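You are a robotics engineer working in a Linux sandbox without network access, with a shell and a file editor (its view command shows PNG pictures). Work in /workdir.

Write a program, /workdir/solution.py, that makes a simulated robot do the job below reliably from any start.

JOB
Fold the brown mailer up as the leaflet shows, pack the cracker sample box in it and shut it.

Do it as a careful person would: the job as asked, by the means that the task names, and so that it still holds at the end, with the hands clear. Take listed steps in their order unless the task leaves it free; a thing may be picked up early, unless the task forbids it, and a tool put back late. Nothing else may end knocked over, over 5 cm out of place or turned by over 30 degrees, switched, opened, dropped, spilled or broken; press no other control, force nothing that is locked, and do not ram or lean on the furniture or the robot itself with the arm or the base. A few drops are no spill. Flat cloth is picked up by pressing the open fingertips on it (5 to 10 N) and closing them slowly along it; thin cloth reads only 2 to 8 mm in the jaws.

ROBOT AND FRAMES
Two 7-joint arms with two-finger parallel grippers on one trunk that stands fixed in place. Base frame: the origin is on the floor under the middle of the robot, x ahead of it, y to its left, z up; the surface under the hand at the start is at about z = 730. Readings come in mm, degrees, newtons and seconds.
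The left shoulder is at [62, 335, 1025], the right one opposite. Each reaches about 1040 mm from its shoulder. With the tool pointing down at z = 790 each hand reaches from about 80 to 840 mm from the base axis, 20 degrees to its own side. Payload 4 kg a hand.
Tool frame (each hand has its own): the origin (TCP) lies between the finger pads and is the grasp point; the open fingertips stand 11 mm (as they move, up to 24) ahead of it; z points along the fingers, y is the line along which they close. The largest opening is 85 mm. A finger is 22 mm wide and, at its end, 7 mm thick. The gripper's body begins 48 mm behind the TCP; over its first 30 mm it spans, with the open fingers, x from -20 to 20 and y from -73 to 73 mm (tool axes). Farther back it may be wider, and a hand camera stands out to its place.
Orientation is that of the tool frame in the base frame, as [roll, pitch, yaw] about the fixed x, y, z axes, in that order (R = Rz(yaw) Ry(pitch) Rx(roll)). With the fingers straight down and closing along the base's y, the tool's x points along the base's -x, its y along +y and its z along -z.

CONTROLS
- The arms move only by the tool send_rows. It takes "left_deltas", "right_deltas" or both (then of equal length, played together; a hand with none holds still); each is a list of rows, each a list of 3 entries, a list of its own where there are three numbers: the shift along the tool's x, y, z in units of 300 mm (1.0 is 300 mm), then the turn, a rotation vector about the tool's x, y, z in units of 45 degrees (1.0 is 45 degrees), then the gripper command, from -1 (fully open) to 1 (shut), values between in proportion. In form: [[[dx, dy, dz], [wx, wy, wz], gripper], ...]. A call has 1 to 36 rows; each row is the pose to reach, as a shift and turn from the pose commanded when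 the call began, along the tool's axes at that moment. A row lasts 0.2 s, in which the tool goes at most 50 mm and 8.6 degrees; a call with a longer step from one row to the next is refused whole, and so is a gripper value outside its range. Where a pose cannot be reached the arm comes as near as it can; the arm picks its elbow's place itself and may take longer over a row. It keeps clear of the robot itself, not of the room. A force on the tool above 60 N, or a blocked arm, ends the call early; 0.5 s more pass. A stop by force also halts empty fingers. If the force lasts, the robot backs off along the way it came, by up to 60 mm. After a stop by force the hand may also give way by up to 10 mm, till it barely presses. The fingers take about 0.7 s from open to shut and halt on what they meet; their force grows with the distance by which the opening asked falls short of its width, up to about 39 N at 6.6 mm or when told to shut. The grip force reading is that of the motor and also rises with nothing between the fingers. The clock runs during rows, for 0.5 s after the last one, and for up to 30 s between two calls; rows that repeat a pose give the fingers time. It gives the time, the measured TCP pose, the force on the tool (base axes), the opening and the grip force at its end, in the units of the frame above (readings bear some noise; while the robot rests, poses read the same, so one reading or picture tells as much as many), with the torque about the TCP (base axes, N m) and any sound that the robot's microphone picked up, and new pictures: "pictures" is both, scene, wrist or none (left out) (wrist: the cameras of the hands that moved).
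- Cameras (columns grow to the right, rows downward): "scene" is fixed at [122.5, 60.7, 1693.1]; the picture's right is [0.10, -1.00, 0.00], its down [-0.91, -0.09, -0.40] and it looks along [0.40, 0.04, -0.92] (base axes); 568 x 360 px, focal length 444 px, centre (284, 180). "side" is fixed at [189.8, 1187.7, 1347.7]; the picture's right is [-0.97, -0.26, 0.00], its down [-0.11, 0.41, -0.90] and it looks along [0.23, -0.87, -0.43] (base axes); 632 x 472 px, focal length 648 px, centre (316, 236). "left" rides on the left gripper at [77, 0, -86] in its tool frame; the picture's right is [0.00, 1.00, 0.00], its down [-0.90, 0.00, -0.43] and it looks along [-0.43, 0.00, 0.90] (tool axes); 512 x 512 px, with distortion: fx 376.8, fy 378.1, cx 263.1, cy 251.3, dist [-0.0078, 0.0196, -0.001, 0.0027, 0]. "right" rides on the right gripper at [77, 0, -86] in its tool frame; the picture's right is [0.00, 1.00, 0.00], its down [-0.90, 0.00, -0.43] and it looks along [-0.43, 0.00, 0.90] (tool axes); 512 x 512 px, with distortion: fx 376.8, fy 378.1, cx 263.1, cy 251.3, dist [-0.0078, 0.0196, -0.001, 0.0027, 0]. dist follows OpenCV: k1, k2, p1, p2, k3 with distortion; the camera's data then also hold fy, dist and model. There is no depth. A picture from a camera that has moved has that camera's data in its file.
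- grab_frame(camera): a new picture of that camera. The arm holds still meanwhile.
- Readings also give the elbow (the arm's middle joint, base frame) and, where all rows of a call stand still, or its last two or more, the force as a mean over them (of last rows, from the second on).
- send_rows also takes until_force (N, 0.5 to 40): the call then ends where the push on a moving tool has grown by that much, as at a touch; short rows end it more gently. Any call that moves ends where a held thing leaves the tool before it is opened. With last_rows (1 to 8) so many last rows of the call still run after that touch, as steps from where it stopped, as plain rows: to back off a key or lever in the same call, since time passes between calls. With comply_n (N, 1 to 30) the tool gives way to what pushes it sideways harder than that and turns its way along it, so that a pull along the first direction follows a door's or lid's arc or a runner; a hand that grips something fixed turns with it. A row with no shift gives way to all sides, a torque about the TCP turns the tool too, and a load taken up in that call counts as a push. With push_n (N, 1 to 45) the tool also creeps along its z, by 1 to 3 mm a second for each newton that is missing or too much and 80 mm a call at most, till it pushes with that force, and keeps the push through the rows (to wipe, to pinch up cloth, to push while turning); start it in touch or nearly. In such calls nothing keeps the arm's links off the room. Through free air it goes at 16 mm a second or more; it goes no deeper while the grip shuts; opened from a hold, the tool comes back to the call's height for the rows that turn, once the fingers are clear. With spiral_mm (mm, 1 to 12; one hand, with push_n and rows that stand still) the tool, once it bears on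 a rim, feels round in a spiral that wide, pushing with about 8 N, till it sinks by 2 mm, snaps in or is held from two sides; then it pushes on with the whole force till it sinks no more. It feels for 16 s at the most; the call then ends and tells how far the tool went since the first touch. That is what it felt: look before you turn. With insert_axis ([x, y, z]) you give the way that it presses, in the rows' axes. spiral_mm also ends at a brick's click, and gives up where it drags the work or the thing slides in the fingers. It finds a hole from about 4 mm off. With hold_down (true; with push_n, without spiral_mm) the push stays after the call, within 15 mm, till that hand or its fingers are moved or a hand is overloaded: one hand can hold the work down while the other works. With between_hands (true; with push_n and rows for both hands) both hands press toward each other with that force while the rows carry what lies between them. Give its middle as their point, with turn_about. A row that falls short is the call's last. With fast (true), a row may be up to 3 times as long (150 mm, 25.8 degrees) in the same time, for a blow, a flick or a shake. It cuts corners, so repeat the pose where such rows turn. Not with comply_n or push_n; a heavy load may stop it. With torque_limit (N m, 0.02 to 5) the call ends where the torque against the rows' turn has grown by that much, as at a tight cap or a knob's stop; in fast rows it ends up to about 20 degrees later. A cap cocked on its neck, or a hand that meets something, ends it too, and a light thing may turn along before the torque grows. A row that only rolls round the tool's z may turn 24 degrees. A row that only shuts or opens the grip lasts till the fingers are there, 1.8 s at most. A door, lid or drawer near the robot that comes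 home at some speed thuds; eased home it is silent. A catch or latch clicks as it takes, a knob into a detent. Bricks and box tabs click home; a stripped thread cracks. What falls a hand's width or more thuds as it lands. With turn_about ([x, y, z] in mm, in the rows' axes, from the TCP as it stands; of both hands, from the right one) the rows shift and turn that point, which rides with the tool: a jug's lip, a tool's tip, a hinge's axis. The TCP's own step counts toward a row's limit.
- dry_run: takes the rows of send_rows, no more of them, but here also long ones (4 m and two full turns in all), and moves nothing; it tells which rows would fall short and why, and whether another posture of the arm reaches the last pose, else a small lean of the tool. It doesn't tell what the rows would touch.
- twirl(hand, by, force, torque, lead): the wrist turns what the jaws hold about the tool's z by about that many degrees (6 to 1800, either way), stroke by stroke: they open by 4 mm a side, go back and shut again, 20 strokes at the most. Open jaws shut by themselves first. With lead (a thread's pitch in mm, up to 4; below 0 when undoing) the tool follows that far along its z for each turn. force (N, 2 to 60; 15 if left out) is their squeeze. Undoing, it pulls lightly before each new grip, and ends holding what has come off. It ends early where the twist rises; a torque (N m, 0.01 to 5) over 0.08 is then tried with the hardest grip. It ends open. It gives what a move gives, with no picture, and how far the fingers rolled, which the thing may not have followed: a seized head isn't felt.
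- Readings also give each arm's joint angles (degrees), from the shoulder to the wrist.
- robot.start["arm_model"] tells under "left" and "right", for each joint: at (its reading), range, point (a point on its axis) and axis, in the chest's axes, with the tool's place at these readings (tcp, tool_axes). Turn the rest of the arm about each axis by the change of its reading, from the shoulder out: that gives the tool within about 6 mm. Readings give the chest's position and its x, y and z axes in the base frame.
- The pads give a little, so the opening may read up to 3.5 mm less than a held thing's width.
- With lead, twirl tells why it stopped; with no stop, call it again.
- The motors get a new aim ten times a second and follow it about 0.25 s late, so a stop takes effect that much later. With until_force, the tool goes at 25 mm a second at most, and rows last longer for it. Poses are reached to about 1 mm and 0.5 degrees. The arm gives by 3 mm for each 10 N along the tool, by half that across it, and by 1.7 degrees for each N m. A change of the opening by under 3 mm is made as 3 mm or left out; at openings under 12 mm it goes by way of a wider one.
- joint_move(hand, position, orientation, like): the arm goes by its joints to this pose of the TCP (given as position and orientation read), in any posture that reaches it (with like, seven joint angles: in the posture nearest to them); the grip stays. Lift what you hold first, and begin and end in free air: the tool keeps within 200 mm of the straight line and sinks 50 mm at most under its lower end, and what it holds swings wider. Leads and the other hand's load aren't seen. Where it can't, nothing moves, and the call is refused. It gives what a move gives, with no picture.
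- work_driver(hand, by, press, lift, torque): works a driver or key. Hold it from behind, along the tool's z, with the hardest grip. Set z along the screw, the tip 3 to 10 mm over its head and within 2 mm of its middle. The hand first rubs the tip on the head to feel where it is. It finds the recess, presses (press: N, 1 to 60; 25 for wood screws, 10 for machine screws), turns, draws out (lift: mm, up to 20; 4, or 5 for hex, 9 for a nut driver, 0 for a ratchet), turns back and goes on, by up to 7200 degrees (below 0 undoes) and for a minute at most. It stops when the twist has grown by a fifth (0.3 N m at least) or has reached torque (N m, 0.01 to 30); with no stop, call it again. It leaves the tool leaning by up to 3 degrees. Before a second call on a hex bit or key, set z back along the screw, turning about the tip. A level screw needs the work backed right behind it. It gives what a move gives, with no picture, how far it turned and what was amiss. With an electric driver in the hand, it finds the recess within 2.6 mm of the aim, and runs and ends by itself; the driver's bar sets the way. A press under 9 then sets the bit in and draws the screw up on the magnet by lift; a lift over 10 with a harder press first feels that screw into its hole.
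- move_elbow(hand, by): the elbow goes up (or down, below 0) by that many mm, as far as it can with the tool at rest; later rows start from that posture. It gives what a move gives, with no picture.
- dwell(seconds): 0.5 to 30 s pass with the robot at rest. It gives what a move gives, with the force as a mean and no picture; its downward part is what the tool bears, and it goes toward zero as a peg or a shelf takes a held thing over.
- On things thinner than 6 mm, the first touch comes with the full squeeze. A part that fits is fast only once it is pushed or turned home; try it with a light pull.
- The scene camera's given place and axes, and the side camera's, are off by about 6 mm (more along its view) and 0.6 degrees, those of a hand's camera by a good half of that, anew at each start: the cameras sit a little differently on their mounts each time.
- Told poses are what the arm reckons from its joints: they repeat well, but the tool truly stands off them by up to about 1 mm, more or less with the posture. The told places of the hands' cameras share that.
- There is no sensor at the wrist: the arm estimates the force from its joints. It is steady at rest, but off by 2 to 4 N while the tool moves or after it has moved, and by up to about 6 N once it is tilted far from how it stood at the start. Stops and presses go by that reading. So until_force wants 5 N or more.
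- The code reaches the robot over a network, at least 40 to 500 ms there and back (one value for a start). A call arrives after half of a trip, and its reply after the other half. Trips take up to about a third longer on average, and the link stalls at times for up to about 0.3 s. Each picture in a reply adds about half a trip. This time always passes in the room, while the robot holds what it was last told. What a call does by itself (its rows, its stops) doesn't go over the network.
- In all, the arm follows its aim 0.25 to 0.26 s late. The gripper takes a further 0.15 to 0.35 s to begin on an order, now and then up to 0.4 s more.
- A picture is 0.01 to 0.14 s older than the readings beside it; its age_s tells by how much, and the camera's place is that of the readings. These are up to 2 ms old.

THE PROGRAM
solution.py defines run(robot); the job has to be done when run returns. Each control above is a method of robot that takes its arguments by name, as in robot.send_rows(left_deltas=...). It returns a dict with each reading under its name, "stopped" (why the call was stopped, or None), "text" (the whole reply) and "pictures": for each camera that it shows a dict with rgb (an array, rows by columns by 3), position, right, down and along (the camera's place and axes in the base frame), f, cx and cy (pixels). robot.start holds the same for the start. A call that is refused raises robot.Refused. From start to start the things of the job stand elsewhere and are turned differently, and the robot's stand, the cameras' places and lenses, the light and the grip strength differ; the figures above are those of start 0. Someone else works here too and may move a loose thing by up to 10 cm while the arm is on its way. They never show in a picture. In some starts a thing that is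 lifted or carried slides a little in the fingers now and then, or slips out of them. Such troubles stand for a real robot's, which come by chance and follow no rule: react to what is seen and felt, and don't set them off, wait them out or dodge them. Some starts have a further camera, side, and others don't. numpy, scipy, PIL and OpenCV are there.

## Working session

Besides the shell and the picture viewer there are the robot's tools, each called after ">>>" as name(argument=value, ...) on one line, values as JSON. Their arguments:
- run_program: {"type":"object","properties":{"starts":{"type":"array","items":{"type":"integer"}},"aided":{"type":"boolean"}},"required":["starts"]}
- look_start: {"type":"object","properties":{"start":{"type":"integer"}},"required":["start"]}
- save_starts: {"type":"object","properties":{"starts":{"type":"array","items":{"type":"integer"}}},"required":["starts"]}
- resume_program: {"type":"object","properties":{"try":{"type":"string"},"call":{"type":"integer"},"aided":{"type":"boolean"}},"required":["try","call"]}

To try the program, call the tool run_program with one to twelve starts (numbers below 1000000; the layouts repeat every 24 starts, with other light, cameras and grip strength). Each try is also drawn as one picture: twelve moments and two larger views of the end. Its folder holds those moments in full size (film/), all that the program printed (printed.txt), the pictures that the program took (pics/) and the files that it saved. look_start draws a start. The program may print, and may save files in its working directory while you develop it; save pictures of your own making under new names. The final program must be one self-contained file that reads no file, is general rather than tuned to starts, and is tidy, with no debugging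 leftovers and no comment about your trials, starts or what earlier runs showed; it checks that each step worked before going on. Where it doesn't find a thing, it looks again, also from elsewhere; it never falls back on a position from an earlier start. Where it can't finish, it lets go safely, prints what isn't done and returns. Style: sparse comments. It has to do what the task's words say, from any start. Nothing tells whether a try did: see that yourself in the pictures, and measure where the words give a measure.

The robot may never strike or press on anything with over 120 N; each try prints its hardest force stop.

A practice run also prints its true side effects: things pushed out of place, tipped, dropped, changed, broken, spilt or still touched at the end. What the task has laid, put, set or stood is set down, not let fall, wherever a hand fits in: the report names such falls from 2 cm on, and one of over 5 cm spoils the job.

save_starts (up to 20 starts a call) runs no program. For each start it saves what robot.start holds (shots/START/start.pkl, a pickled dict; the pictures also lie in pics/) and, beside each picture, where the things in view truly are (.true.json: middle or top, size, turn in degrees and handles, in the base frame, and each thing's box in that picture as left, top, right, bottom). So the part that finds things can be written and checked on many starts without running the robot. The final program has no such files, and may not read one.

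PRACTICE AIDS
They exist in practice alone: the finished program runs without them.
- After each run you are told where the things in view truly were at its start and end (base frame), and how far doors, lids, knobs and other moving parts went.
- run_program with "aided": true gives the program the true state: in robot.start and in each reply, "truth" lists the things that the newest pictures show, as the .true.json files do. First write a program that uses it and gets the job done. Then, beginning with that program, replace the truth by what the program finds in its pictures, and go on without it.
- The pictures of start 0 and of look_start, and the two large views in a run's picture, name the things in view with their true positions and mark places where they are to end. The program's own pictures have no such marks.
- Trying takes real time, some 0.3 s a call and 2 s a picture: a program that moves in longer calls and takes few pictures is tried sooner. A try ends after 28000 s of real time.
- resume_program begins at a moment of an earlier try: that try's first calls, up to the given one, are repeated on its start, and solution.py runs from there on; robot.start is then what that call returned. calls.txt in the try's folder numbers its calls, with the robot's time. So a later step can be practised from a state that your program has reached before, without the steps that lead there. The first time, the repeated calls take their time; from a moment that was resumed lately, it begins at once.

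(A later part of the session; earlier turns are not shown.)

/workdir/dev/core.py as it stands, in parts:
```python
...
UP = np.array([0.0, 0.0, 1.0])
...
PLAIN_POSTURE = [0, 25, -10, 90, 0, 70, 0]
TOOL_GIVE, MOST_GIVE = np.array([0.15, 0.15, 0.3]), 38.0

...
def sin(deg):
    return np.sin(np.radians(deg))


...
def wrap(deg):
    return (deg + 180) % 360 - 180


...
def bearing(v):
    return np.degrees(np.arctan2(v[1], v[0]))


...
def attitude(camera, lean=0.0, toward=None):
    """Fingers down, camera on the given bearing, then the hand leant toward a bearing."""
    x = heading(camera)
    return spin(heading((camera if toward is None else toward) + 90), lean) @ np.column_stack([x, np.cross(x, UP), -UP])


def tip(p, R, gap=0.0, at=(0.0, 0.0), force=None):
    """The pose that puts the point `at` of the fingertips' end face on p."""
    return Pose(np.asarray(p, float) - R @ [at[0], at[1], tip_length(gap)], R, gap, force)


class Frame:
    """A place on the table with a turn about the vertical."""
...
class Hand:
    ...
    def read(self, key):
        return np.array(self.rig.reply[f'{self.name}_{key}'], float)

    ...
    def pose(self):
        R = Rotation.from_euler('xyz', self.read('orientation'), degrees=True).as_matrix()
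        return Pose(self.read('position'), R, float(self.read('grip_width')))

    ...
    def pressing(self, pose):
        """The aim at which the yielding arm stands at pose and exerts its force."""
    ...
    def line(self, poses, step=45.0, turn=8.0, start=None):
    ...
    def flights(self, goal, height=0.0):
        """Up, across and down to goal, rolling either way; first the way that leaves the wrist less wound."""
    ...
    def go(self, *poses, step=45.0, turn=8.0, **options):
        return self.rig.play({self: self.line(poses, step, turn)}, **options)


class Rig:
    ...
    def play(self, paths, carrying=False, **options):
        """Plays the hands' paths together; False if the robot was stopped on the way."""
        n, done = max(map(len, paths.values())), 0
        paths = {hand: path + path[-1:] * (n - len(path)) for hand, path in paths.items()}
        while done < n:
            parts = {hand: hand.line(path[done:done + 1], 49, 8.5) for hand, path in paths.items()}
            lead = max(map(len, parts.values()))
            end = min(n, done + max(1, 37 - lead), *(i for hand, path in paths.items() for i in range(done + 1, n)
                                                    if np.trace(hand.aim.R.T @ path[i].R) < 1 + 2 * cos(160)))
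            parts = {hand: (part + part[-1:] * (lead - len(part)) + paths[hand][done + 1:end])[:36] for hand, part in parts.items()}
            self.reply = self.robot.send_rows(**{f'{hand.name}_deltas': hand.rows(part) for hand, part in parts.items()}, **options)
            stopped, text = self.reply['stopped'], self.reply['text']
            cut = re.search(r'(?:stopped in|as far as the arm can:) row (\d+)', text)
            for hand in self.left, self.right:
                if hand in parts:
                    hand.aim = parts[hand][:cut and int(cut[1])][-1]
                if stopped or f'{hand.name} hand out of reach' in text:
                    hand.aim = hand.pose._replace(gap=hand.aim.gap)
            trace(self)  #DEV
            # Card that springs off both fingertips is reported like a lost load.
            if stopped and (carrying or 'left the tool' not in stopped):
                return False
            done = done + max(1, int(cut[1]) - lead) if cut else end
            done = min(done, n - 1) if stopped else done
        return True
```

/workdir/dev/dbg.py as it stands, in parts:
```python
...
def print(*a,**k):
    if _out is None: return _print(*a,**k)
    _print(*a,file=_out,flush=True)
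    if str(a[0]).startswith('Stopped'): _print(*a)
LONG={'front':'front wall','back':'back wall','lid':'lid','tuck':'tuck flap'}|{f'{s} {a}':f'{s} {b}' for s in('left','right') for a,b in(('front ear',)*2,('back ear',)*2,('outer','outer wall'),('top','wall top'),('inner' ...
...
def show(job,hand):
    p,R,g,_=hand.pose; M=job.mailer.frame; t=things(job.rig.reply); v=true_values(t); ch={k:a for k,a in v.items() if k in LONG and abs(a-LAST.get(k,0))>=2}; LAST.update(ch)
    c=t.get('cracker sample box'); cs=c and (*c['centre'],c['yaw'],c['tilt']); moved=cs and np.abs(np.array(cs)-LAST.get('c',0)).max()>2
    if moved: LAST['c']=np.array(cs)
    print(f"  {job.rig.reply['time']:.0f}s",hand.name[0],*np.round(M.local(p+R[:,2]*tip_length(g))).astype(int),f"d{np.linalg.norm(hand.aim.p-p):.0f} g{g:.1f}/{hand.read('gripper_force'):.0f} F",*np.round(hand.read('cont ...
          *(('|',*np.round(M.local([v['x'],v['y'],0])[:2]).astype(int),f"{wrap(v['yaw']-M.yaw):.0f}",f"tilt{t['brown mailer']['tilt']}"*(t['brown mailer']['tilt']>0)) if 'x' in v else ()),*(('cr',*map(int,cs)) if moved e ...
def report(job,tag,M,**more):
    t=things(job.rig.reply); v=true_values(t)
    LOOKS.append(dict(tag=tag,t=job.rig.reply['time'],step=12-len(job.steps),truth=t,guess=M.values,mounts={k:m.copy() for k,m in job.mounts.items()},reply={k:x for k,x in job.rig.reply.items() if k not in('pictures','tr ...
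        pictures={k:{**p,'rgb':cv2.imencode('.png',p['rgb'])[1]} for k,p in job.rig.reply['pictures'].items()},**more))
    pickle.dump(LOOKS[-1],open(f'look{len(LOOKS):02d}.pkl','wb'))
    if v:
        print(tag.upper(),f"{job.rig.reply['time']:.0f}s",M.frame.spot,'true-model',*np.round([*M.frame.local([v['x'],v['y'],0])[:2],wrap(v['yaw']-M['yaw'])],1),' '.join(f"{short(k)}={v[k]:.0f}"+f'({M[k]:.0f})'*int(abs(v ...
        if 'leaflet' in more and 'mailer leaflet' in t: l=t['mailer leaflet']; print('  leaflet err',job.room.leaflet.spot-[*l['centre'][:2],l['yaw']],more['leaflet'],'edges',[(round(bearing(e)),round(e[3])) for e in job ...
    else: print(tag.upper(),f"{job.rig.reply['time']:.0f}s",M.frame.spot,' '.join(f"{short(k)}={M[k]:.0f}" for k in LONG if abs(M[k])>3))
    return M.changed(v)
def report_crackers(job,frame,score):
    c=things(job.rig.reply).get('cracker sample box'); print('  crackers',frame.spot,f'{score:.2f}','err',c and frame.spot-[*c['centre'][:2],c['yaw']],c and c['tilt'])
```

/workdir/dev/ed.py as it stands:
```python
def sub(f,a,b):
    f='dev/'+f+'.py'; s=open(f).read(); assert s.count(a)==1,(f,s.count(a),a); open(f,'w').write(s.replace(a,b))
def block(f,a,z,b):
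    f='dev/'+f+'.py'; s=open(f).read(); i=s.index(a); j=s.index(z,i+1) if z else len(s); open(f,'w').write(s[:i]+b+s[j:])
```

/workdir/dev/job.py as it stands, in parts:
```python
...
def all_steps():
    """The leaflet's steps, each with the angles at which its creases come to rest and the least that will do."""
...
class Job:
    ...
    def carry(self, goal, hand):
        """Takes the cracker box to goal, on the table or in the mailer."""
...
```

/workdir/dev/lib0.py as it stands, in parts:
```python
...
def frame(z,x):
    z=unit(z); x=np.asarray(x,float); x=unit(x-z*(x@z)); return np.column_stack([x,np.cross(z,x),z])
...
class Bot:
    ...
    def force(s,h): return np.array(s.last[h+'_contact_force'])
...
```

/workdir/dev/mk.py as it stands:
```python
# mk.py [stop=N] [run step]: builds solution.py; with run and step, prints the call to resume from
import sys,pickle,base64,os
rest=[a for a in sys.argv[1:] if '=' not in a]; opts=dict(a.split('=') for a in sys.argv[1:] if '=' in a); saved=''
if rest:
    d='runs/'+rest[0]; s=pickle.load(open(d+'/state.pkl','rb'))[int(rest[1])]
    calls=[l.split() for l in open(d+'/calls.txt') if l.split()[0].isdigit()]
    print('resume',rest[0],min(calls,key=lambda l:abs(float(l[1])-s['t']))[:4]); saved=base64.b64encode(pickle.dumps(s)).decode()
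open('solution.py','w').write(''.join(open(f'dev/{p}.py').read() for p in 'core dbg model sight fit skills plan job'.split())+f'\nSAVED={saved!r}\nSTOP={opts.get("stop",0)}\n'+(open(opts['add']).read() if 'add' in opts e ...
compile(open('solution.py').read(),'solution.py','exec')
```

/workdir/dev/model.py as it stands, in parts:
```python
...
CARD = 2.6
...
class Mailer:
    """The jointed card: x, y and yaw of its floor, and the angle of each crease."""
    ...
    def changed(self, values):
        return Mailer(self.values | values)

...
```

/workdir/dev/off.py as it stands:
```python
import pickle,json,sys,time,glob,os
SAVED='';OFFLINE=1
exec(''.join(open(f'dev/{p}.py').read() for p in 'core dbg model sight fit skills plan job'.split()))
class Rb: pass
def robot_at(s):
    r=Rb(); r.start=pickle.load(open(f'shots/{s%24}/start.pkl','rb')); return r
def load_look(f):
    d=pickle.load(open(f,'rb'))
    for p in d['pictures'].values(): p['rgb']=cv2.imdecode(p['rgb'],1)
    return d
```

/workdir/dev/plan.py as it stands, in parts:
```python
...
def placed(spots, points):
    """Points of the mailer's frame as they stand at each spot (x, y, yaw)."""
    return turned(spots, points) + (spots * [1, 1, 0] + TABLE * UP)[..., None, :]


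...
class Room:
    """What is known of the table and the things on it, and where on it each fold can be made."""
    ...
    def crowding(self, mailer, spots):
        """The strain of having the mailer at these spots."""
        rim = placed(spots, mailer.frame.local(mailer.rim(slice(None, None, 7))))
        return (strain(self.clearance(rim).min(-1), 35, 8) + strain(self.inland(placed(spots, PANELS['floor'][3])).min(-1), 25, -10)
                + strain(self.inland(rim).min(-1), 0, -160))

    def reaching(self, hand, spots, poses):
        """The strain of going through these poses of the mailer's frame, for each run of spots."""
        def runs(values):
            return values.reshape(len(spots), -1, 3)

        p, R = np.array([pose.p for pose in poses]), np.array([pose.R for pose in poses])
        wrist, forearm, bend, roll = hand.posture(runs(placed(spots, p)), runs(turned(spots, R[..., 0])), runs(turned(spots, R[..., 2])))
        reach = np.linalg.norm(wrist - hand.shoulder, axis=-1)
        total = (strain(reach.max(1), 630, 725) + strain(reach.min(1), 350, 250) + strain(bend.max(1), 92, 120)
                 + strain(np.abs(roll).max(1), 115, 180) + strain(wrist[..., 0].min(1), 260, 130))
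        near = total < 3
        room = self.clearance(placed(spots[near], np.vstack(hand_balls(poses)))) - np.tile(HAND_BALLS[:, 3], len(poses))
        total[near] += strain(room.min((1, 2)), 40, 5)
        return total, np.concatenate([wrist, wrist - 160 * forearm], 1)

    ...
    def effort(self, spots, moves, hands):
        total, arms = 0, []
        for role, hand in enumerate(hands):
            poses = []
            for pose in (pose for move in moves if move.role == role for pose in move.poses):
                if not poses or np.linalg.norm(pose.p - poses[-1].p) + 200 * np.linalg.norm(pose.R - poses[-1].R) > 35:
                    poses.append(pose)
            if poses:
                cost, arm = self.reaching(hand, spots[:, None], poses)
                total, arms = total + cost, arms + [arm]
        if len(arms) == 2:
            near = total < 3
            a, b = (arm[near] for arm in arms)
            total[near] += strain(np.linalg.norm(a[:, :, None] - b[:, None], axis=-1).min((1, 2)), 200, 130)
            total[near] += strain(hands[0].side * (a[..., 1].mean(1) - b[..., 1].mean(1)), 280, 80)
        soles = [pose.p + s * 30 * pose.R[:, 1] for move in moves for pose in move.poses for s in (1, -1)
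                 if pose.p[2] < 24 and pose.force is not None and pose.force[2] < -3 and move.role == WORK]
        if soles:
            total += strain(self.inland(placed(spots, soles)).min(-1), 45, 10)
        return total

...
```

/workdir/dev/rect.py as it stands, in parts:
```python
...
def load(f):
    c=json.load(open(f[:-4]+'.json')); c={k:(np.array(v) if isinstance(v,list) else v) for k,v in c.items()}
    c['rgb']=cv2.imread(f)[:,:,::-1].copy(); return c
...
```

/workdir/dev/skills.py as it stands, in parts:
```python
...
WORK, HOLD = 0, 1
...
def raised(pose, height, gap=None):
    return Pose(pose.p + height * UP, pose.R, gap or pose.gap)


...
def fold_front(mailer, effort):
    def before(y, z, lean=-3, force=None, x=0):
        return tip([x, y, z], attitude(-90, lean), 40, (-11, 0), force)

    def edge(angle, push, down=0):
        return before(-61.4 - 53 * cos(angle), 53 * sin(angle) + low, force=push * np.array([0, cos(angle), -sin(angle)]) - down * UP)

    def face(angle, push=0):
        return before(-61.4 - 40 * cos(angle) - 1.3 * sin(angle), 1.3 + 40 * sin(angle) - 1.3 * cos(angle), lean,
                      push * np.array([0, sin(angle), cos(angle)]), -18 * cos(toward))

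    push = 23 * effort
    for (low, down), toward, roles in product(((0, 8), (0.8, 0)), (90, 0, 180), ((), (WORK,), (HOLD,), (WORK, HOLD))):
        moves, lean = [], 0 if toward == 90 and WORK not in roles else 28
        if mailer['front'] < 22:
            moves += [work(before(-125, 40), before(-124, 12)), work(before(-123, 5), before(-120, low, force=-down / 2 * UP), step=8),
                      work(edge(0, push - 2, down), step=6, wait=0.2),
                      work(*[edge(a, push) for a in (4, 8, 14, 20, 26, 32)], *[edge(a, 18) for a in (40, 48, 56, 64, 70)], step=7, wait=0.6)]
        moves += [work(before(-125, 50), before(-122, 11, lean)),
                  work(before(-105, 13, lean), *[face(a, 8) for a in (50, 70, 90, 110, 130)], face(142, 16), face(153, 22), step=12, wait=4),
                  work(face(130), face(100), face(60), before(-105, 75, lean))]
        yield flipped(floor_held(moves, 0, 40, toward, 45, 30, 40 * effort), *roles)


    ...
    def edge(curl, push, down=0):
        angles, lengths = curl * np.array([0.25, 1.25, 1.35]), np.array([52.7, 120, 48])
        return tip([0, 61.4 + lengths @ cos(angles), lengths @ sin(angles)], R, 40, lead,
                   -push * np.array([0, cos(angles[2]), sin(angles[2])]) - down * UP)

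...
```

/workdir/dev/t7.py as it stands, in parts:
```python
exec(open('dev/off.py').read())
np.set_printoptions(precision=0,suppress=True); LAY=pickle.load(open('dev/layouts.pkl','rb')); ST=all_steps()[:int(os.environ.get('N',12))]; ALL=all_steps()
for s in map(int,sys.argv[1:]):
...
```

>>> run_program(starts=[10,8,6], aided=true)

```text
start 10: the program ran to its end; ended at 131 s after 82 calls; force stops 0; side effects: none; picture: runs/049_start10/film.png
truly, at the start (base frame, mm): brown mailer middle [485.0, 226.0, 731.0], turned -124.0 degrees; cracker sample box middle [457.0, -42.0, 744.0], turned 147.0 degrees; brown mailer inside top [488.0, 224.0, 733.0], turned -124.0 degrees; brown mailer left front ear middle [481.0, 375.0, 731.0], turned to -0.0 degrees (shut 90.0, open 0.0); brown mailer left inner wall middle [588.0, 379.0, 731.0], turned to 0.0 degrees (shut 90.0, open 0.0); brown mailer left wall top middle [571.0, 354.0, 731.0], turned to 0.0 degrees (shut 90.0, open 0.0); brown mailer left outer wall middle [555.0, 330.0, 731.0], turned to 0.0 degrees (shut 90.0, open 0.0); brown mailer left back ear middle [625.0, 279.0, 731.0], turned to 0.0 degrees (shut 90.0, open 0.0); brown mailer front wall middle [412.0, 275.0, 731.0], turned to 0.0 degrees (shut 90.0, open 0.0); brown mailer right back ear middle [489.0, 76.0, 731.0], turned to 0.0 degrees (shut 90.0, open 0.0); brown mailer right inner wall middle [382.0, 73.0, 731.0], turned to 0.0 degrees (shut 90.0, open 0.0); brown mailer right lid wing middle [572.0, 39.0, 731.0], turned to 0.0 degrees (shut 90.0, open 0.0); brown mailer right wall top middle [399.0, 97.0, 731.0], turned to 0.0 degrees (shut 90.0, open 0.0); brown mailer back wall middle [558.0, 177.0, 731.0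], turned to -0.0 degrees (shut 90.0, open 0.0); brown mailer right outer wall middle [415.0, 122.0, 731.0], turned to 0.0 degrees (shut 90.0, open 0.0); brown mailer left lid wing middle [691.0, 216.0, 731.0], turned to 0.0 degrees (shut 90.0, open 0.0)
truly, at the end (base frame, mm): brown mailer middle [595.0, 259.0, 732.0], turned -124.0 degrees; cracker sample box middle [457.0, -42.0, 744.0], turned 147.0 degrees; brown mailer inside top [598.0, 257.0, 733.0], turned -124.0 degrees; brown mailer left front ear middle [592.0, 409.0, 732.0], turned to 0.1 degrees (shut 90.0, open 0.0); brown mailer right inner wall middle [492.0, 107.0, 732.0], turned to -0.0 degrees (shut 90.0, open 0.0); brown mailer right back ear middle [598.0, 110.0, 732.0], turned to 0.1 degrees (shut 90.0, open 0.0); brown mailer right wall top middle [508.0, 131.0, 732.0], turned to -0.0 degrees (shut 90.0, open 0.0); brown mailer right outer wall middle [525.0, 156.0, 732.0], turned to 0.0 degrees (shut 90.0, open 0.0); brown mailer front wall middle [523.0, 309.0, 732.0], turned to 0.1 degrees (shut 90.0, open 0.0); brown mailer right lid wing middle [681.0, 72.0, 732.0], turned to 0.0 degrees (shut 90.0, open 0.0); brown mailer left outer wall middle [665.0, 363.0, 732.0], turned to 0.0 degrees (shut 90.0, open 0.0); brown mailer left wall top middle [682.0, 387.0, 732.0], turned to -0.0 degrees (shut 90.0, open 0.0); brown mailer left inner wall middle [699.0, 412.0, 732.0], turned to -0.0 degrees (shut 90.0, open 0.0); brown mailer right front ear middle [455.0, 207.0, 732.0], turned to 0.1 degrees (shut 90.0, open 0.0); brown mailer back wall middle [668.0, 210.0, 732.0], turned to 0.0 degrees (shut 90.0, open 0.0); brown mailer lid middle [739.0, 161.0, 732.0], turned to 0.0 degrees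 (shut 90.0, open 0.0)
truly, parts that move: brown mailer left front ear turns from 90 (shut) to 0 (open) degrees: -0 at the start, -0 to 0.1 on the way, 0.1 at the end; brown mailer left inner wall turns from 90 (shut) to 0 (open) degrees: 0 at the start, 0 to 0 on the way, -0 at the end; brown mailer left wall top turns from 90 (shut) to 0 (open) degrees: 0 at the start, 0 to 0 on the way, -0 at the end; brown mailer left outer wall turns from 90 (shut) to 0 (open) degrees: 0 at the start, 0 to 0 on the way, 0 at the end; brown mailer left back ear turns from 90 (shut) to 0 (open) degrees: 0 at the start, 0 to 0.1 on the way, 0.1 at the end; brown mailer front wall turns from 90 (shut) to 0 (open) degrees: 0 at the start, 0 to 0.1 on the way, 0.1 at the end; brown mailer right back ear turns from 90 (shut) to 0 (open) degrees: 0 at the start, 0 to 0.1 on the way, 0.1 at the end; brown mailer right inner wall turns from 90 (shut) to 0 (open) degrees: 0 at the start, 0 to 0 on the way, -0 at the end
Stopped: could not fold the front wall up. Not done: fold the front wall up, lift the lid off the table, fold the back wall up, turn the right ears in, turn the left ears in, roll the right wall over and lock it, roll the left wall over and lock it, pack the cracker box, bend the right wing in, bend the left wing in, bend the tuck flap in, shut the lid.

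start 8: the program ran to its end; ended at 244 s after 100 calls; force stops 0; side effects: none; picture: runs/049_start8/film.png
truly, at the start (base frame, mm): brown mailer middle [540.0, -65.0, 731.0], turned -136.0 degrees; cracker sample box middle [457.0, -320.0, 744.0], turned -17.0 degrees; brown mailer inside top [543.0, -68.0, 733.0], turned -136.0 degrees; brown mailer right lid wing middle [588.0, -266.0, 731.0], turned to 0.0 degrees (shut 90.0, open 0.0); mailer leaflet middle [770.0, -451.0, 863.0], turned -151.0 degrees; brown mailer right back ear middle [514.0, -213.0, 731.0], turned to 0.0 degrees (shut 90.0, open 0.0); brown mailer front wall middle [479.0, -3.0, 731.0], turned to 0.0 degrees (shut 90.0, open 0.0); brown mailer tuck flap middle [720.0, -249.0, 731.0], turned to -0.0 degrees (shut 90.0, open 0.0); brown mailer right inner wall middle [409.0, -194.0, 731.0], turned to 0.0 degrees (shut 90.0, open 0.0); brown mailer lid middle [662.0, -190.0, 731.0], turned to -0.0 degrees (shut 90.0, open 0.0); brown mailer left front ear middle [567.0, 82.0, 731.0], turned to -0.0 degrees (shut 90.0, open 0.0); brown mailer right wall top middle [430.0, -174.0, 731.0], turned to 0.0 degrees (shut 90.0, open 0.0); brown mailer right outer wall middle [451.0, -153.0, 731.0], turned to 0.0 degrees (shut 90.0, open 0.0); brown mailer back wall middle [602.0, -128.0, 731.0], turned to -0.0 degrees (shut 90.0, open 0.0); brown mailer right front ear middle [392.0, -89.0, 731.0], turned to -0.0 degrees (shut 90.0, open 0.0); brown mailer left outer wall middle [630.0, 22.0, 731.0], turned to 0.0 degrees (shut 90.0, open 0.0)
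truly, at the end (base frame, mm): brown mailer middle [539.0, -69.0, 732.0], turned -136.0 degrees; cracker sample box middle [457.0, -320.0, 744.0], turned -17.0 degrees; brown mailer inside top [542.0, -72.0, 733.0], turned -136.0 degrees; brown mailer right back ear middle [512.0, -216.0, 732.0], turned to 0.1 degrees (shut 90.0, open 0.0); brown mailer left front ear middle [565.0, 78.0, 732.0], turned to 0.0 degrees (shut 90.0, open 0.0); brown mailer right lid wing middle [586.0, -269.0, 732.0], turned to 0.0 degrees (shut 90.0, open 0.0); brown mailer front wall middle [478.0, -6.0, 732.0], turned to 0.0 degrees (shut 90.0, open 0.0); brown mailer right wall top middle [428.0, -177.0, 732.0], turned to -0.0 degrees (shut 90.0, open 0.0); brown mailer right inner wall middle [407.0, -198.0, 732.0], turned to -0.0 degrees (shut 90.0, open 0.0); brown mailer right outer wall middle [450.0, -156.0, 732.0], turned to 0.1 degrees (shut 90.0, open 0.0); brown mailer left outer wall middle [628.0, 18.0, 732.0], turned to 0.1 degrees (shut 90.0, open 0.0); brown mailer left wall top middle [650.0, 39.0, 732.0], turned to -0.0 degrees (shut 90.0, open 0.0); brown mailer left inner wall middle [671.0, 60.0, 732.0], turned to -0.0 degrees (shut 90.0, open 0.0); brown mailer back wall middle [601.0, -132.0, 732.0], turned to 0.0 degrees (shut 90.0, open 0.0); brown mailer lid middle [661.0, -194.0, 732.0], turned to 0.0 degrees (shut 90.0, open 0.0); brown mailer tuck flap middle [719.0, -253.0, 732.0], turned to 0.0 degrees (shut 90.0, open 0.0)
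truly, parts that move: brown mailer right lid wing turns from 90 (shut) to 0 (open) degrees: 0 at the start, 0 to 0 on the way, 0 at the end; brown mailer right back ear turns from 90 (shut) to 0 (open) degrees: 0 at the start, 0 to 0.1 on the way, 0.1 at the end; brown mailer front wall turns from 90 (shut) to 0 (open) degrees: 0 at the start, 0 to 0 on the way, 0 at the end; brown mailer tuck flap turns from 90 (shut) to 0 (open) degrees: -0 at the start, -0 to -0 on the way, 0 at the end; brown mailer right inner wall turns from 90 (shut) to 0 (open) degrees: 0 at the start, 0 to 0 on the way, -0 at the end; brown mailer lid turns from 90 (shut) to 0 (open) degrees: -0 at the start, -0 to -0 on the way, 0 at the end; brown mailer left front ear turns from 90 (shut) to 0 (open) degrees: -0 at the start, -0 to -0 on the way, 0 at the end; brown mailer right wall top turns from 90 (shut) to 0 (open) degrees: 0 at the start, 0 to 0 on the way, -0 at the end
Stopped: could not fold the front wall up. Not done: fold the front wall up, lift the lid off the table, fold the back wall up, turn the right ears in, turn the left ears in, roll the right wall over and lock it, roll the left wall over and lock it, pack the cracker box, bend the right wing in, bend the left wing in, bend the tuck flap in, shut the lid.

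start 6: the program ran to its end; ended at 439 s after 288 calls; force stops 0; side effects: none; picture: runs/049_start6/film.png
truly, at the start (base frame, mm): brown mailer middle [328.0, 171.0, 731.0], turned -97.0 degrees; cracker sample box middle [387.0, -169.0, 744.0], turned 165.0 degrees; brown mailer inside top [332.0, 170.0, 733.0], turned -97.0 degrees; brown mailer left lid wing middle [515.0, 256.0, 731.0], turned to 0.0 degrees (shut 90.0, open 0.0); brown mailer left back ear middle [428.0, 282.0, 731.0], turned to 0.0 degrees (shut 90.0, open 0.0); brown mailer left inner wall middle [349.0, 354.0, 731.0], turned to 0.0 degrees (shut 90.0, open 0.0); brown mailer left wall top middle [345.0, 324.0, 731.0], turned to 0.0 degrees (shut 90.0, open 0.0); brown mailer left outer wall middle [342.0, 295.0, 731.0], turned to 0.0 degrees (shut 90.0, open 0.0); brown mailer lid middle [501.0, 151.0, 731.0], turned to -0.0 degrees (shut 90.0, open 0.0); brown mailer back wall middle [415.0, 160.0, 731.0], turned to -0.0 degrees (shut 90.0, open 0.0); brown mailer tuck flap middle [583.0, 141.0, 731.0], turned to -0.0 degrees (shut 90.0, open 0.0); brown mailer right back ear middle [400.0, 39.0, 731.0], turned to 0.0 degrees (shut 90.0, open 0.0); brown mailer right lid wing middle [491.0, 45.0, 731.0], turned to 0.0 degrees (shut 90.0, open 0.0); brown mailer right inner wall middle [307.0, -12.0, 731.0], turned to 0.0 degrees (shut 90.0, open 0.0); brown mailer right wall top middle [310.0, 17.0, 731.0], turned to 0.0 degrees (shut 90.0, open 0.0); brown mailer left front ear middle [256.0, 302.0, 731.0], turned to -0.0 degrees (shut 90.0, open 0.0)
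truly, at the end (base frame, mm): brown mailer middle [343.0, 36.0, 732.0], turned -94.0 degrees; cracker sample box middle [514.0, -190.0, 744.0], turned 175.0 degrees; brown mailer inside top [347.0, 36.0, 733.0], turned -94.0 degrees; brown mailer right back ear middle [421.0, -92.0, 732.0], turned to 0.1 degrees (shut 90.0, open 0.0); brown mailer left back ear middle [438.0, 152.0, 732.0], turned to 0.1 degrees (shut 90.0, open 0.0); brown mailer left inner wall middle [356.0, 220.0, 732.0], turned to -0.0 degrees (shut 90.0, open 0.0); brown mailer left wall top middle [354.0, 190.0, 732.0], turned to 0.0 degrees (shut 90.0, open 0.0); brown mailer right lid wing middle [512.0, -82.0, 732.0], turned to 0.0 degrees (shut 90.0, open 0.0); brown mailer left outer wall middle [352.0, 161.0, 732.0], turned to 0.1 degrees (shut 90.0, open 0.0); brown mailer right inner wall middle [331.0, -148.0, 732.0], turned to -0.0 degrees (shut 90.0, open 0.0); brown mailer right wall top middle [333.0, -119.0, 732.0], turned to -0.0 degrees (shut 90.0, open 0.0); brown mailer right outer wall middle [335.0, -89.0, 732.0], turned to 0.1 degrees (shut 90.0, open 0.0); brown mailer left lid wing middle [527.0, 130.0, 732.0], turned to 0.0 degrees (shut 90.0, open 0.0); brown mailer back wall middle [431.0, 30.0, 732.0], turned to 0.0 degrees (shut 90.0, open 0.0); brown mailer left front ear middle [265.0, 164.0, 732.0], turned to 0.0 degrees (shut 90.0, open 0.0); brown mailer lid middle [517.0, 24.0, 732.0], turned to -0.0 degrees (shut 90.0, open 0.0)
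truly, parts that move: brown mailer left lid wing turns from 90 (shut) to 0 (open) degrees: 0 at the start, 0 to 0 on the way, 0 at the end; brown mailer left back ear turns from 90 (shut) to 0 (open) degrees: 0 at the start, 0 to 0.1 on the way, 0.1 at the end; brown mailer left inner wall turns from 90 (shut) to 0 (open) degrees: 0 at the start, 0 to 0 on the way, -0 at the end; brown mailer left wall top turns from 90 (shut) to 0 (open) degrees: 0 at the start, 0 to 0 on the way, 0 at the end; brown mailer left outer wall turns from 90 (shut) to 0 (open) degrees: 0 at the start, 0 to 0.1 on the way, 0.1 at the end; brown mailer lid turns from 90 (shut) to 0 (open) degrees: -0 at the start, -0 to -0 on the way, -0 at the end; brown mailer back wall turns from 90 (shut) to 0 (open) degrees: -0 at the start, -0 to -0 on the way, 0 at the end; brown mailer tuck flap turns from 90 (shut) to 0 (open) degrees: -0 at the start, -0 to -0 on the way, 0 at the end
Stopped: could not lift the lid off the table. Not done: lift the lid off the table, fold the back wall up, turn the right ears in, turn the left ears in, roll the right wall over and lock it, roll the left wall over and lock it, pack the cracker box, bend the right wing in, bend the left wing in, bend the tuck flap in, shut the lid.
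```

```bash
cd /workdir; grep -B4 -A2 -m1 "wanted give" runs/049_start10/log.txt | cut -c1-140; echo; sed -n '7,32p' runs/049_start8/log.txt | cut -c1-130; echo; grep -v "^CHECK " runs/049_start6/log.txt | awk '/^PLAN/{p=($NF==0);print;next} p' | head -40 | cut -c1-160
```

```text
CHECK 51s [ 595.   257.4 -124. ] true-model 0.0 0.0 0.0 
  52s r -8 40 84 d1 g29.9/0 F 4 -1 -2 |  | 0 0 0 
  54s r -8 40 21 d1 g29.9/0 F 3 -3 -1 |  | 0 0 0 
   >> stopped in row 7 (right hand): the arm was blocked; the commanded pose is now the measured one
    wanted give 38.00000000000002 7
  57s r -8 40 11 d0 g29.9/0 F 5 -4 0 |  | 0 0 0 
ABORT at [2] None

UNWIND left [-115  -32 -104   86  -45   77  -75]
    to [ 66  26  69  89 -38  71 -80]
survey 0.7585398119549419 [ 544.2  -64.2 -136.4] 417
  crackers [ 458.3 -320.1  -18. ] 0.36 err [ 1.3 -0.1 -1. ] 0
SURVEY 39s [ 541.3  -65.1 -135.8] true-model 0.9 -0.7 -0.0 
  leaflet err [ -2.5 -13.5   2. ] 0.27975855933295357 edges [(120, -207), (-150, -76)]
CHECKPOINT 0 39.2 [array([ 66,  26,  69,  89, -38,  71, -80]), array([-18,  13, -15,  92,  -9,  64, -81])]
PLAN fold the front wall up try 0 strain 0.15 [ 541.3  -65.1 -135.8] left 0
CHECK 48s [ 541.3  -65.1 -135.8] true-model 0.9 -0.7 -0.0 
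  50s r -8 39 83 d1 g30.3/0 F -2 0 2 |  | 1 -1 -0  cr 457 -320 744 -17 0
  52s r -9 39 20 d1 g30.3/0 F -2 0 1 |  | 1 -1 -0 
  55s r -8 40 10 d26 g24.4/12 F -1 0 38 |  | 1 -1 0 
  62s l -1 -134 13 d1 g40.3/0 F 2 -1 -1 |  | 1 -1 0 
  63s l -2 -131 2 d2 g40.3/0 F 0 -1 -1 |  | 1 -1 0 
  66s l -1 -122 2 d11 g40.3/0 F 3 -17 2 |  | 1 3 0 
  69s l -1 -90 43 d1 g40.3/0 F 0 0 0 |  | 1 3 0 
  72s l -2 -132 6 d2 g40.3/0 F 0 0 -1 |  | 1 3 0 
  80s l -18 -35 8 d2 g40.3/0 F -1 -2 5 |  | 1 3 0 
  84s l -1 -115 69 d1 g40.3/0 F -1 0 -1 |  | 1 3 0 
   >> stopped in row 4 (right hand): the held thing left the tool; the commanded pose is now the measured one
  86s r -8 40 83 d0 g28.9/0 F -3 0 0 |  | 2 2 0 
MEASURE 94s [ 541.3  -65.1 -135.8] true-model 2.3 1.9 0.2 F=0(82)
PLAN fold the front wall up try 1 strain 0.15 [ 541.   -68.  -135.6] left 0
CHECK 100s [ 541.   -68.  -135.6] true-model 0.0 0.0 0.0 
  102s r -8 40 83 d0 g30.3/0 F -1 0 1 |  | 0 0 0 
  103s r -8 39 20 d1 g30.3/0 F -2 -1 0 |  | 0 0 0 

PLAN fold the front wall up try 0 strain 1.83 [400.  240.  -96.9] right 1
PLAN fold the front wall up try 0 strain 1.00 [340.  30. -97.] left 1
PLAN fold the front wall up try 0 strain 1.21 [340.  30. -94.] left 1
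PLAN fold the front wall up try 0 strain 1.07 [341.  36. -94.] left 0
  110s r 0 32 83 d0 g30.0/0 F 0 -1 0 |  | 0 0 -0 
  111s r 0 32 19 d1 g30.0/0 F 1 -1 1 |  | 0 0 -0 
  113s r 0 32 10 d22 g31.2/5 F 2 -2 41 |  | 0 0 -0 
  123s l 0 -136 12 d1 g40.0/0 F -1 -1 0 |  | 0 0 -0 
  124s l 0 -131 1 d0 g40.0/0 F -1 -1 0 |  | 0 0 -0 
  126s l 0 -122 2 d9 g40.0/0 F -2 -16 1 |  | 0 3 0 
  129s l -1 -88 45 d1 g40.0/0 F -1 0 -1 |  | 0 3 0 
  131s l 0 -134 11 d1 g40.0/0 F 1 0 0 |  | 0 3 0 
  138s l -2 -33 13 d1 g40.0/0 F 0 1 0 |  | 0 3 0 
  140s l 0 -116 75 d0 g40.0/0 F -1 -2 1 |  | 0 3 0 
   >> stopped in row 4 (right hand): the held thing left the tool; the commanded pose is now the measured one
  142s r 0 33 83 d0 g30.4/0 F 1 -1 0 |  | 0 2 0 
MEASURE 152s [341.  36. -94.] true-model -0.1 2.0 0.0 
CHECKPOINT 1 151.8 [array([-21,  17, -40,  90,   0,  77, -87]), array([  7,  16, -14,  88,  -8,  76, -88])]
PLAN lift the lid off the table try 0 strain 0.15 [430.  30.   0.] left 1
PLAN lift the lid off the table try 0 strain 0.15 [430.  30.   0.] left 1
PLAN lift the lid off the table try 0 strain 0.15 [430.  30.   0.] left 1
PLAN lift the lid off the table try 0 strain 0.15 [430.  30.   0.] left 1
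PLAN lift the lid off the table try 0 strain 0.15 [430.  30.   0.] left 1
PLAN lift the lid off the table try 0 strain 0.15 [430.  30.   0.] left 1
PLAN lift the lid off the table try 0 strain 0.15 [430.  30.   0.] left 1
PLAN lift the lid off the table try 0 strain 0.15 [430.  30.   0.] left 1
PLAN lift the lid off the table try 0 strain 0.15 [430.  30.   0.] left 1
PLAN lift the lid off the table try 0 strain 0.15 [430.  30.   0.] left 1
PLAN lift the lid off the table try 0 strain 0.15 [430.  30.   0.] left 1
PLAN lift the lid off the table try 0 strain 0.15 [430.  30.   0.] left 1
```

```bash
cd /workdir; python3 - <<'E'
exec(open('dev/ed.py').read())
sub('skills',"53 * sin(angle) + low,","53 * sin(angle),")
sub('skills',"for (low, down), toward, roles in product(((0, 8), (0.8, 0)), (90, 0, 180)","for toward, roles in product((90, 0, 180)")
sub('skills',"before(-120, low, force=-down / 2 * UP)","before(-120, 0, force=-4 * UP)")
sub('skills',"edge(0, push - 2, down)","edge(0, push - 2, 8)")
sub('plan',"placed(spots, soles)).min(-1), 45, 10)","placed(spots, soles)).min(-1), 25, -3)")
sub('dbg',"    return M.changed(v)\n","    return M.changed({k:LAST.get(k,0) for k in LONG if not SAVED or k in LAST}|v)\n")
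sub('dbg',"    if v:\n","    LAST.update({k:a for k,a in v.items() if k in LONG})\n    if v:\n")
sub('dbg',"truth=t,guess","truth=t,last=dict(LAST),guess")
E
cat > dev/t9.py <<'E'
exec(open('dev/off.py').read()); LAY=pickle.load(open('dev/layouts.pkl','rb'))
_s=strain; LOGS=[]
def strain(v,a,b):
    x=_s(v,a,b)
    if np.size(x) and x.max()>.1: LOGS.append(f'{np.ravel(v)[0]:.0f}({a}..{b})')
    return x
s=int(sys.argv[1]); i=int(sys.argv[2]); rig=Rig(robot_at(s)); F,E,m,c=LAY[s]; F=Frame(*F); E=np.array([e for e in E if -110<wrap(bearing(e)-F.yaw)<20]); room=Room((rig.left,rig.right),E,F,None); ST=all_steps()
for m in sys.argv[3:]:
    M=Mailer(dict(zip(('x','y','yaw'),eval(m)))); res=[]
    for st in ST[:i]: M=M.changed(st.rest)
    for k,mv in enumerate(ST[i].fold(M,1)):
        for h in (room.hands,room.hands[::-1]):
            LOGS.clear(); c=room.effort(M.frame.spot[None],mv,h)[0]+room.crowding(M,M.frame.spot); res.append((round(float(c),2),k,h[0].name,' '.join(LOGS)))
    print(m,*sorted(res)[:3])
E
python3 dev/t9.py 6 0 370,170,-97 385,170,-97 385,100,-97 385,30,-97 385,240,-97 400,400,-97 450,480,-97
cat > dev/x1.py <<'E'
def run(robot):
    global MOST_GIVE; MOST_GIVE=99
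    job=Job(robot); h=job.rig.right; M=Frame(485,226,-124); job.mailer=Mailer(dict(x=485,y=226,yaw=-124))
    job.rig.left.go(raised(job.rig.left.aim,50))
    for toward,lean in ((0,45),(0,20)):
        at=lambda z,f=0:h.pressing(M.carry(tip([0,110,z],attitude(toward,lean),30,(11,0),-f*UP)))
        job.rig.play({h:h.line(h.flights(at(75),200)[0])}); h.go(at(10))
        for f in range(20,52,3):
            ok=h.go(at(CARD,f),step=8); print(f,np.linalg.norm(at(CARD,f).p-at(CARD).p)); show(job,h)
            if not ok: break
        h.go(at(10)); h.go(at(CARD,20),step=8); job.rig.play({h:[h.aim]*10},push_n=42,hold_down=True); show(job,h)
        job.rig.left.go(raised(job.rig.left.aim,10)); show(job,h); job.rig.reply=robot.dwell(seconds=3); show(job,h)
        h.go(at(75)); show(job,h); h.aim=h.pose._replace(gap=30)
E
python3 dev/mk.py add=dev/x1.py
```

```text
370,170,-97 (2.0, 0, 'right', '31(280..80)') (2.51, 8, 'right', '85(260..130)') (2.51, 9, 'right', '85(260..130)')
385,170,-97 (1.88, 8, 'right', '100(260..130)') (1.88, 9, 'right', '100(260..130)') (1.93, 10, 'right', '100(260..130)')
385,100,-97 (1.88, 8, 'right', '100(260..130)') (1.88, 9, 'right', '100(260..130)') (1.9, 10, 'right', '100(260..130)')
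385,30,-97 (0.91, 0, 'left', '679(630..725) 108(280..80)') (1.04, 2, 'left', '679(630..725) 148(115..180) 108(280..80)') (1.91, 8, 'right', '100(260..130)')
385,240,-97 (1.88, 8, 'right', '100(260..130)') (1.88, 9, 'right', '100(260..130)') (1.91, 0, 'right', '32(280..80)')
400,400,-97 (5.48, 0, 'right', '797(630..725)') (6.11, 1, 'right', '789(630..725) 115(260..130)') (6.11, 8, 'right', '789(630..725) 115(260..130)')
450,480,-97 (3.68, 7, 'left', '211(350..250) 165(260..130) 710(630..725)') (3.8, 5, 'left', '211(350..250) 165(260..130) 710(630..725) 147(115..180)') (3.8, 6, 'left', '211(350..250) 147(115..180) 165(260..130) 710(630..725)')
```

>>> run_program(starts=[10], aided=true)

```text
start 10: the program ran to its end; ended at 70 s after 43 calls; force stops 0; side effects: none; picture: runs/050_start10/film.png
truly, at the start (base frame, mm): brown mailer middle [485.0, 226.0, 731.0], turned -124.0 degrees; cracker sample box middle [457.0, -42.0, 744.0], turned 147.0 degrees; brown mailer inside top [488.0, 224.0, 733.0], turned -124.0 degrees; brown mailer left front ear middle [481.0, 375.0, 731.0], turned to -0.0 degrees (shut 90.0, open 0.0); brown mailer left inner wall middle [588.0, 379.0, 731.0], turned to 0.0 degrees (shut 90.0, open 0.0); brown mailer left wall top middle [571.0, 354.0, 731.0], turned to 0.0 degrees (shut 90.0, open 0.0); brown mailer left outer wall middle [555.0, 330.0, 731.0], turned to 0.0 degrees (shut 90.0, open 0.0); brown mailer left back ear middle [625.0, 279.0, 731.0], turned to 0.0 degrees (shut 90.0, open 0.0); brown mailer front wall middle [412.0, 275.0, 731.0], turned to 0.0 degrees (shut 90.0, open 0.0); brown mailer right back ear middle [489.0, 76.0, 731.0], turned to 0.0 degrees (shut 90.0, open 0.0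); brown mailer right inner wall middle [382.0, 73.0, 731.0], turned to 0.0 degrees (shut 90.0, open 0.0); brown mailer right lid wing middle [572.0, 39.0, 731.0], turned to 0.0 degrees (shut 90.0, open 0.0); brown mailer right wall top middle [399.0, 97.0, 731.0], turned to 0.0 degrees (shut 90.0, open 0.0); brown mailer back wall middle [558.0, 177.0, 731.0], turned to -0.0 degrees (shut 90.0, open 0.0); brown mailer right outer wall middle [415.0, 122.0, 731.0], turned to 0.0 degrees (shut 90.0, open 0.0); brown mailer left lid wing middle [691.0, 216.0, 731.0], turned to 0.0 degrees (shut 90.0, open 0.0)
truly, at the end (base frame, mm): brown mailer middle [497.0, 239.0, 732.0], turned -124.0 degrees; cracker sample box middle [457.0, -42.0, 744.0], turned 147.0 degrees; brown mailer inside top [501.0, 236.0, 733.0], turned -124.0 degrees; brown mailer back wall middle [570.0, 189.0, 732.0], turned to -0.0 degrees (shut 90.0, open 0.0); brown mailer lid middle [642.0, 141.0, 732.0], turned to 0.0 degrees (shut 90.0, open 0.0); brown mailer right back ear middle [501.0, 89.0, 732.0], turned to 0.2 degrees (shut 90.0, open 0.0); brown mailer right lid wing middle [585.0, 52.0, 732.0], turned to 0.2 degrees (shut 90.0, open 0.0); brown mailer left back ear middle [637.0, 292.0, 732.0], turned to 0.1 degrees (shut 90.0, open 0.0); brown mailer left lid wing middle [703.0, 229.0, 732.0], turned to 0.2 degrees (shut 90.0, open 0.0); brown mailer tuck flap middle [711.0, 95.0, 732.0], turned to 0.0 degrees (shut 90.0, open 0.0); brown mailer right outer wall middle [428.0, 135.0, 732.0], turned to 0.0 degrees (shut 90.0, open 0.0); brown mailer right wall top middle [411.0, 110.0, 732.0], turned to -0.0 degrees (shut 90.0, open 0.0); brown mailer left outer wall middle [567.0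, 342.0, 732.0], turned to 0.0 degrees (shut 90.0, open 0.0); brown mailer front wall middle [424.0, 287.0, 731.0], turned to -0.0 degrees (shut 90.0, open 0.0); brown mailer right inner wall middle [395.0, 86.0, 732.0], turned to -0.0 degrees (shut 90.0, open 0.0); brown mailer left wall top middle [584.0, 367.0, 732.0], turned to -0.0 degrees (shut 90.0, open 0.0)
truly, parts that move: brown mailer left front ear turns from 90 (shut) to 0 (open) degrees: -0 at the start, -0 to -0 on the way, -0 at the end; brown mailer left inner wall turns from 90 (shut) to 0 (open) degrees: 0 at the start, 0 to 0 on the way, 0 at the end; brown mailer left wall top turns from 90 (shut) to 0 (open) degrees: 0 at the start, 0 to 0 on the way, -0 at the end; brown mailer left outer wall turns from 90 (shut) to 0 (open) degrees: 0 at the start, 0 to 0 on the way, 0 at the end; brown mailer left back ear turns from 90 (shut) to 0 (open) degrees: 0 at the start, 0 to 0.1 on the way, 0.1 at the end; brown mailer front wall turns from 90 (shut) to 0 (open) degrees: 0 at the start, 0 to 0 on the way, -0 at the end; brown mailer right back ear turns from 90 (shut) to 0 (open) degrees: 0 at the start, 0 to 0.2 on the way, 0.2 at the end; brown mailer right inner wall turns from 90 (shut) to 0 (open) degrees: 0 at the start, 0 to 0 on the way, -0 at the end
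```

```bash
cd /workdir; cut -c1-170 runs/050_start10/log.txt | paste -sd' ' | sed 's/\([0-9]\.[0-9]\)[0-9]*/\1/g; s/ |  | [-0-9 ]* \([0-9][0-9] [0-9]*\.\)/\n\1/g'
```

```text
20 17.1   14s r -6 110 10 d16 g30.7/2 F 7 -3 17 |  | 0 0 0  cr 457 -42 744 147 0 23 19.7   15s r -6 110 10 d19 g30.7/2 F 6 -3 19
26 22.3   16s r -6 110 10 d21 g30.7/2 F 6 -3 21
29 24.8   17s r -6 110 10 d24 g31.3/3 F 7 -3 24
32 27.4   18s r -7 110 9 d25 g41.2/11 F 5 -3 28
35 30.0   20s r -7 110 10 d29 g34.5/5 F 6 -3 29
38 32.6   21s r -6 111 10 d31 g29.6/4 F 9 -3 32
41 35.1   22s r -7 111 10 d34 g29.6/4 F 9 -3 36
44 37.7   23s r -6 111 10 d37 g29.6/4 F 9 -3 38 |  | 0 0 0     >> stopped in row 1 (right hand): the arm was blocked; the commanded pose is now the measured one 47 40.3   24s r -7 111 11 d0 g28.4/0 F 6 -2 0 |  | -1 1 0     >> stopped in row 1 (right hand): the held thing left the tool; the commanded pose is now the measured one   32s r -21 112 10 d24 g31.9/6 F 19 -3 36 |  | -14 2 -0    33s r -21 112 10 d24 g31.9/7 F 19 -4 37 |  | -15 2 0    37s r -21 112 10 d24 g31.9/6 F 19 -3 37 |  | -15 2 0     >> stopped in row 2 (right hand): the held thing left the tool; the commanded pose is now the measured one   39s r -7 110 82 d1 g30.4/0 F 7 -1 -3
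20 17.0   46s r -9 110 6 d16 g30.7/2 F 4 -1 16
23 19.6   47s r -9 110 6 d20 g23.2/9 F 5 -2 21
26 22.1   48s r -9 110 5 d21 g31.6/3 F 3 -1 22
29 24.6   49s r -9 110 5 d23 g31.9/5 F 4 -1 25
32 27.2   50s r -9 110 5 d25 g31.9/5 F 3 -1 26
35 29.7   51s r -10 110 5 d28 g31.6/5 F 2 -1 28
38 32.3   52s r -9 110 5 d31 g31.9/6 F 2 -1 30
41 34.9   53s r -9 110 5 d33 g32.5/7 F 2 -1 33
44 37.4   54s r -9 110 5 d36 g32.8/8 F 3 -2 36
47 40.0   55s r -9 110 5 d38 g32.8/8 F 2 -2 37 |  | -14 1 0     >> stopped in row 1 (right hand): the arm was blocked; the commanded pose is now the measured one 50 42.5   56s r -11 110 6 d0 g22.3/3 F 3 -4 4 |  | -15 2 0     >> stopped in row 1 (right hand): the held thing left the tool; the commanded pose is now the measured one   62s r -12 111 5 d17 g30.7/11 F 19 -5 39 |  | -18 3 0    64s r -15 110 4 d17 g36.8/12 F 14 -3 40 |  | -18 3 0    68s r -16 110 4 d18 g32.8/11 F 15 -4 38 |  | -19 3 0     >> stopped in row 2 (right hand): the held thing left the tool; the commanded pose is now the measured one   70s r -10 110 78 d1 g29.3/0 F 1 1 0 |  | -17 3 -0 
```

```bash
cd /workdir; python3 - <<'E'
exec(open('dev/ed.py').read())
sub('core','0.3]), 38.0','0.3]), 35.0')
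sub('core','''            for hand in self.left, self.right:
                if hand in parts:
                    hand.aim = parts[hand][:cut and int(cut[1])][-1]
''','''            for hand in self.left, self.right:
                if hand in parts:
                    hand.aim = parts[hand][:cut and int(cut[1])][-1]
                elif stopped:
                    paths[hand] = [hand.aim] * n
''')
sub('plan','''        near = total < 3
        room = self.clearance''','''        pressed = [pose.p for pose in poses if pose.force is not None and pose.force[2] < -35]
        if pressed:
            total += strain(np.linalg.norm(runs(placed(spots, pressed)) - hand.shoulder, axis=-1).max(1), 730, 880)
        near = total < 3
        room = self.clearance''')
sub('plan','''                if not poses or np.linalg.norm(pose.p - poses[-1].p) + 200 * np.linalg.norm(pose.R - poses[-1].R) > 35:
''','''                holding = role == HOLD and pose.force is not None
                if not poses or holding or np.linalg.norm(pose.p - poses[-1].p) + 200 * np.linalg.norm(pose.R - poses[-1].R) > 35:
''')
E
python3 dev/mk.py
```

```text
(no output)
```

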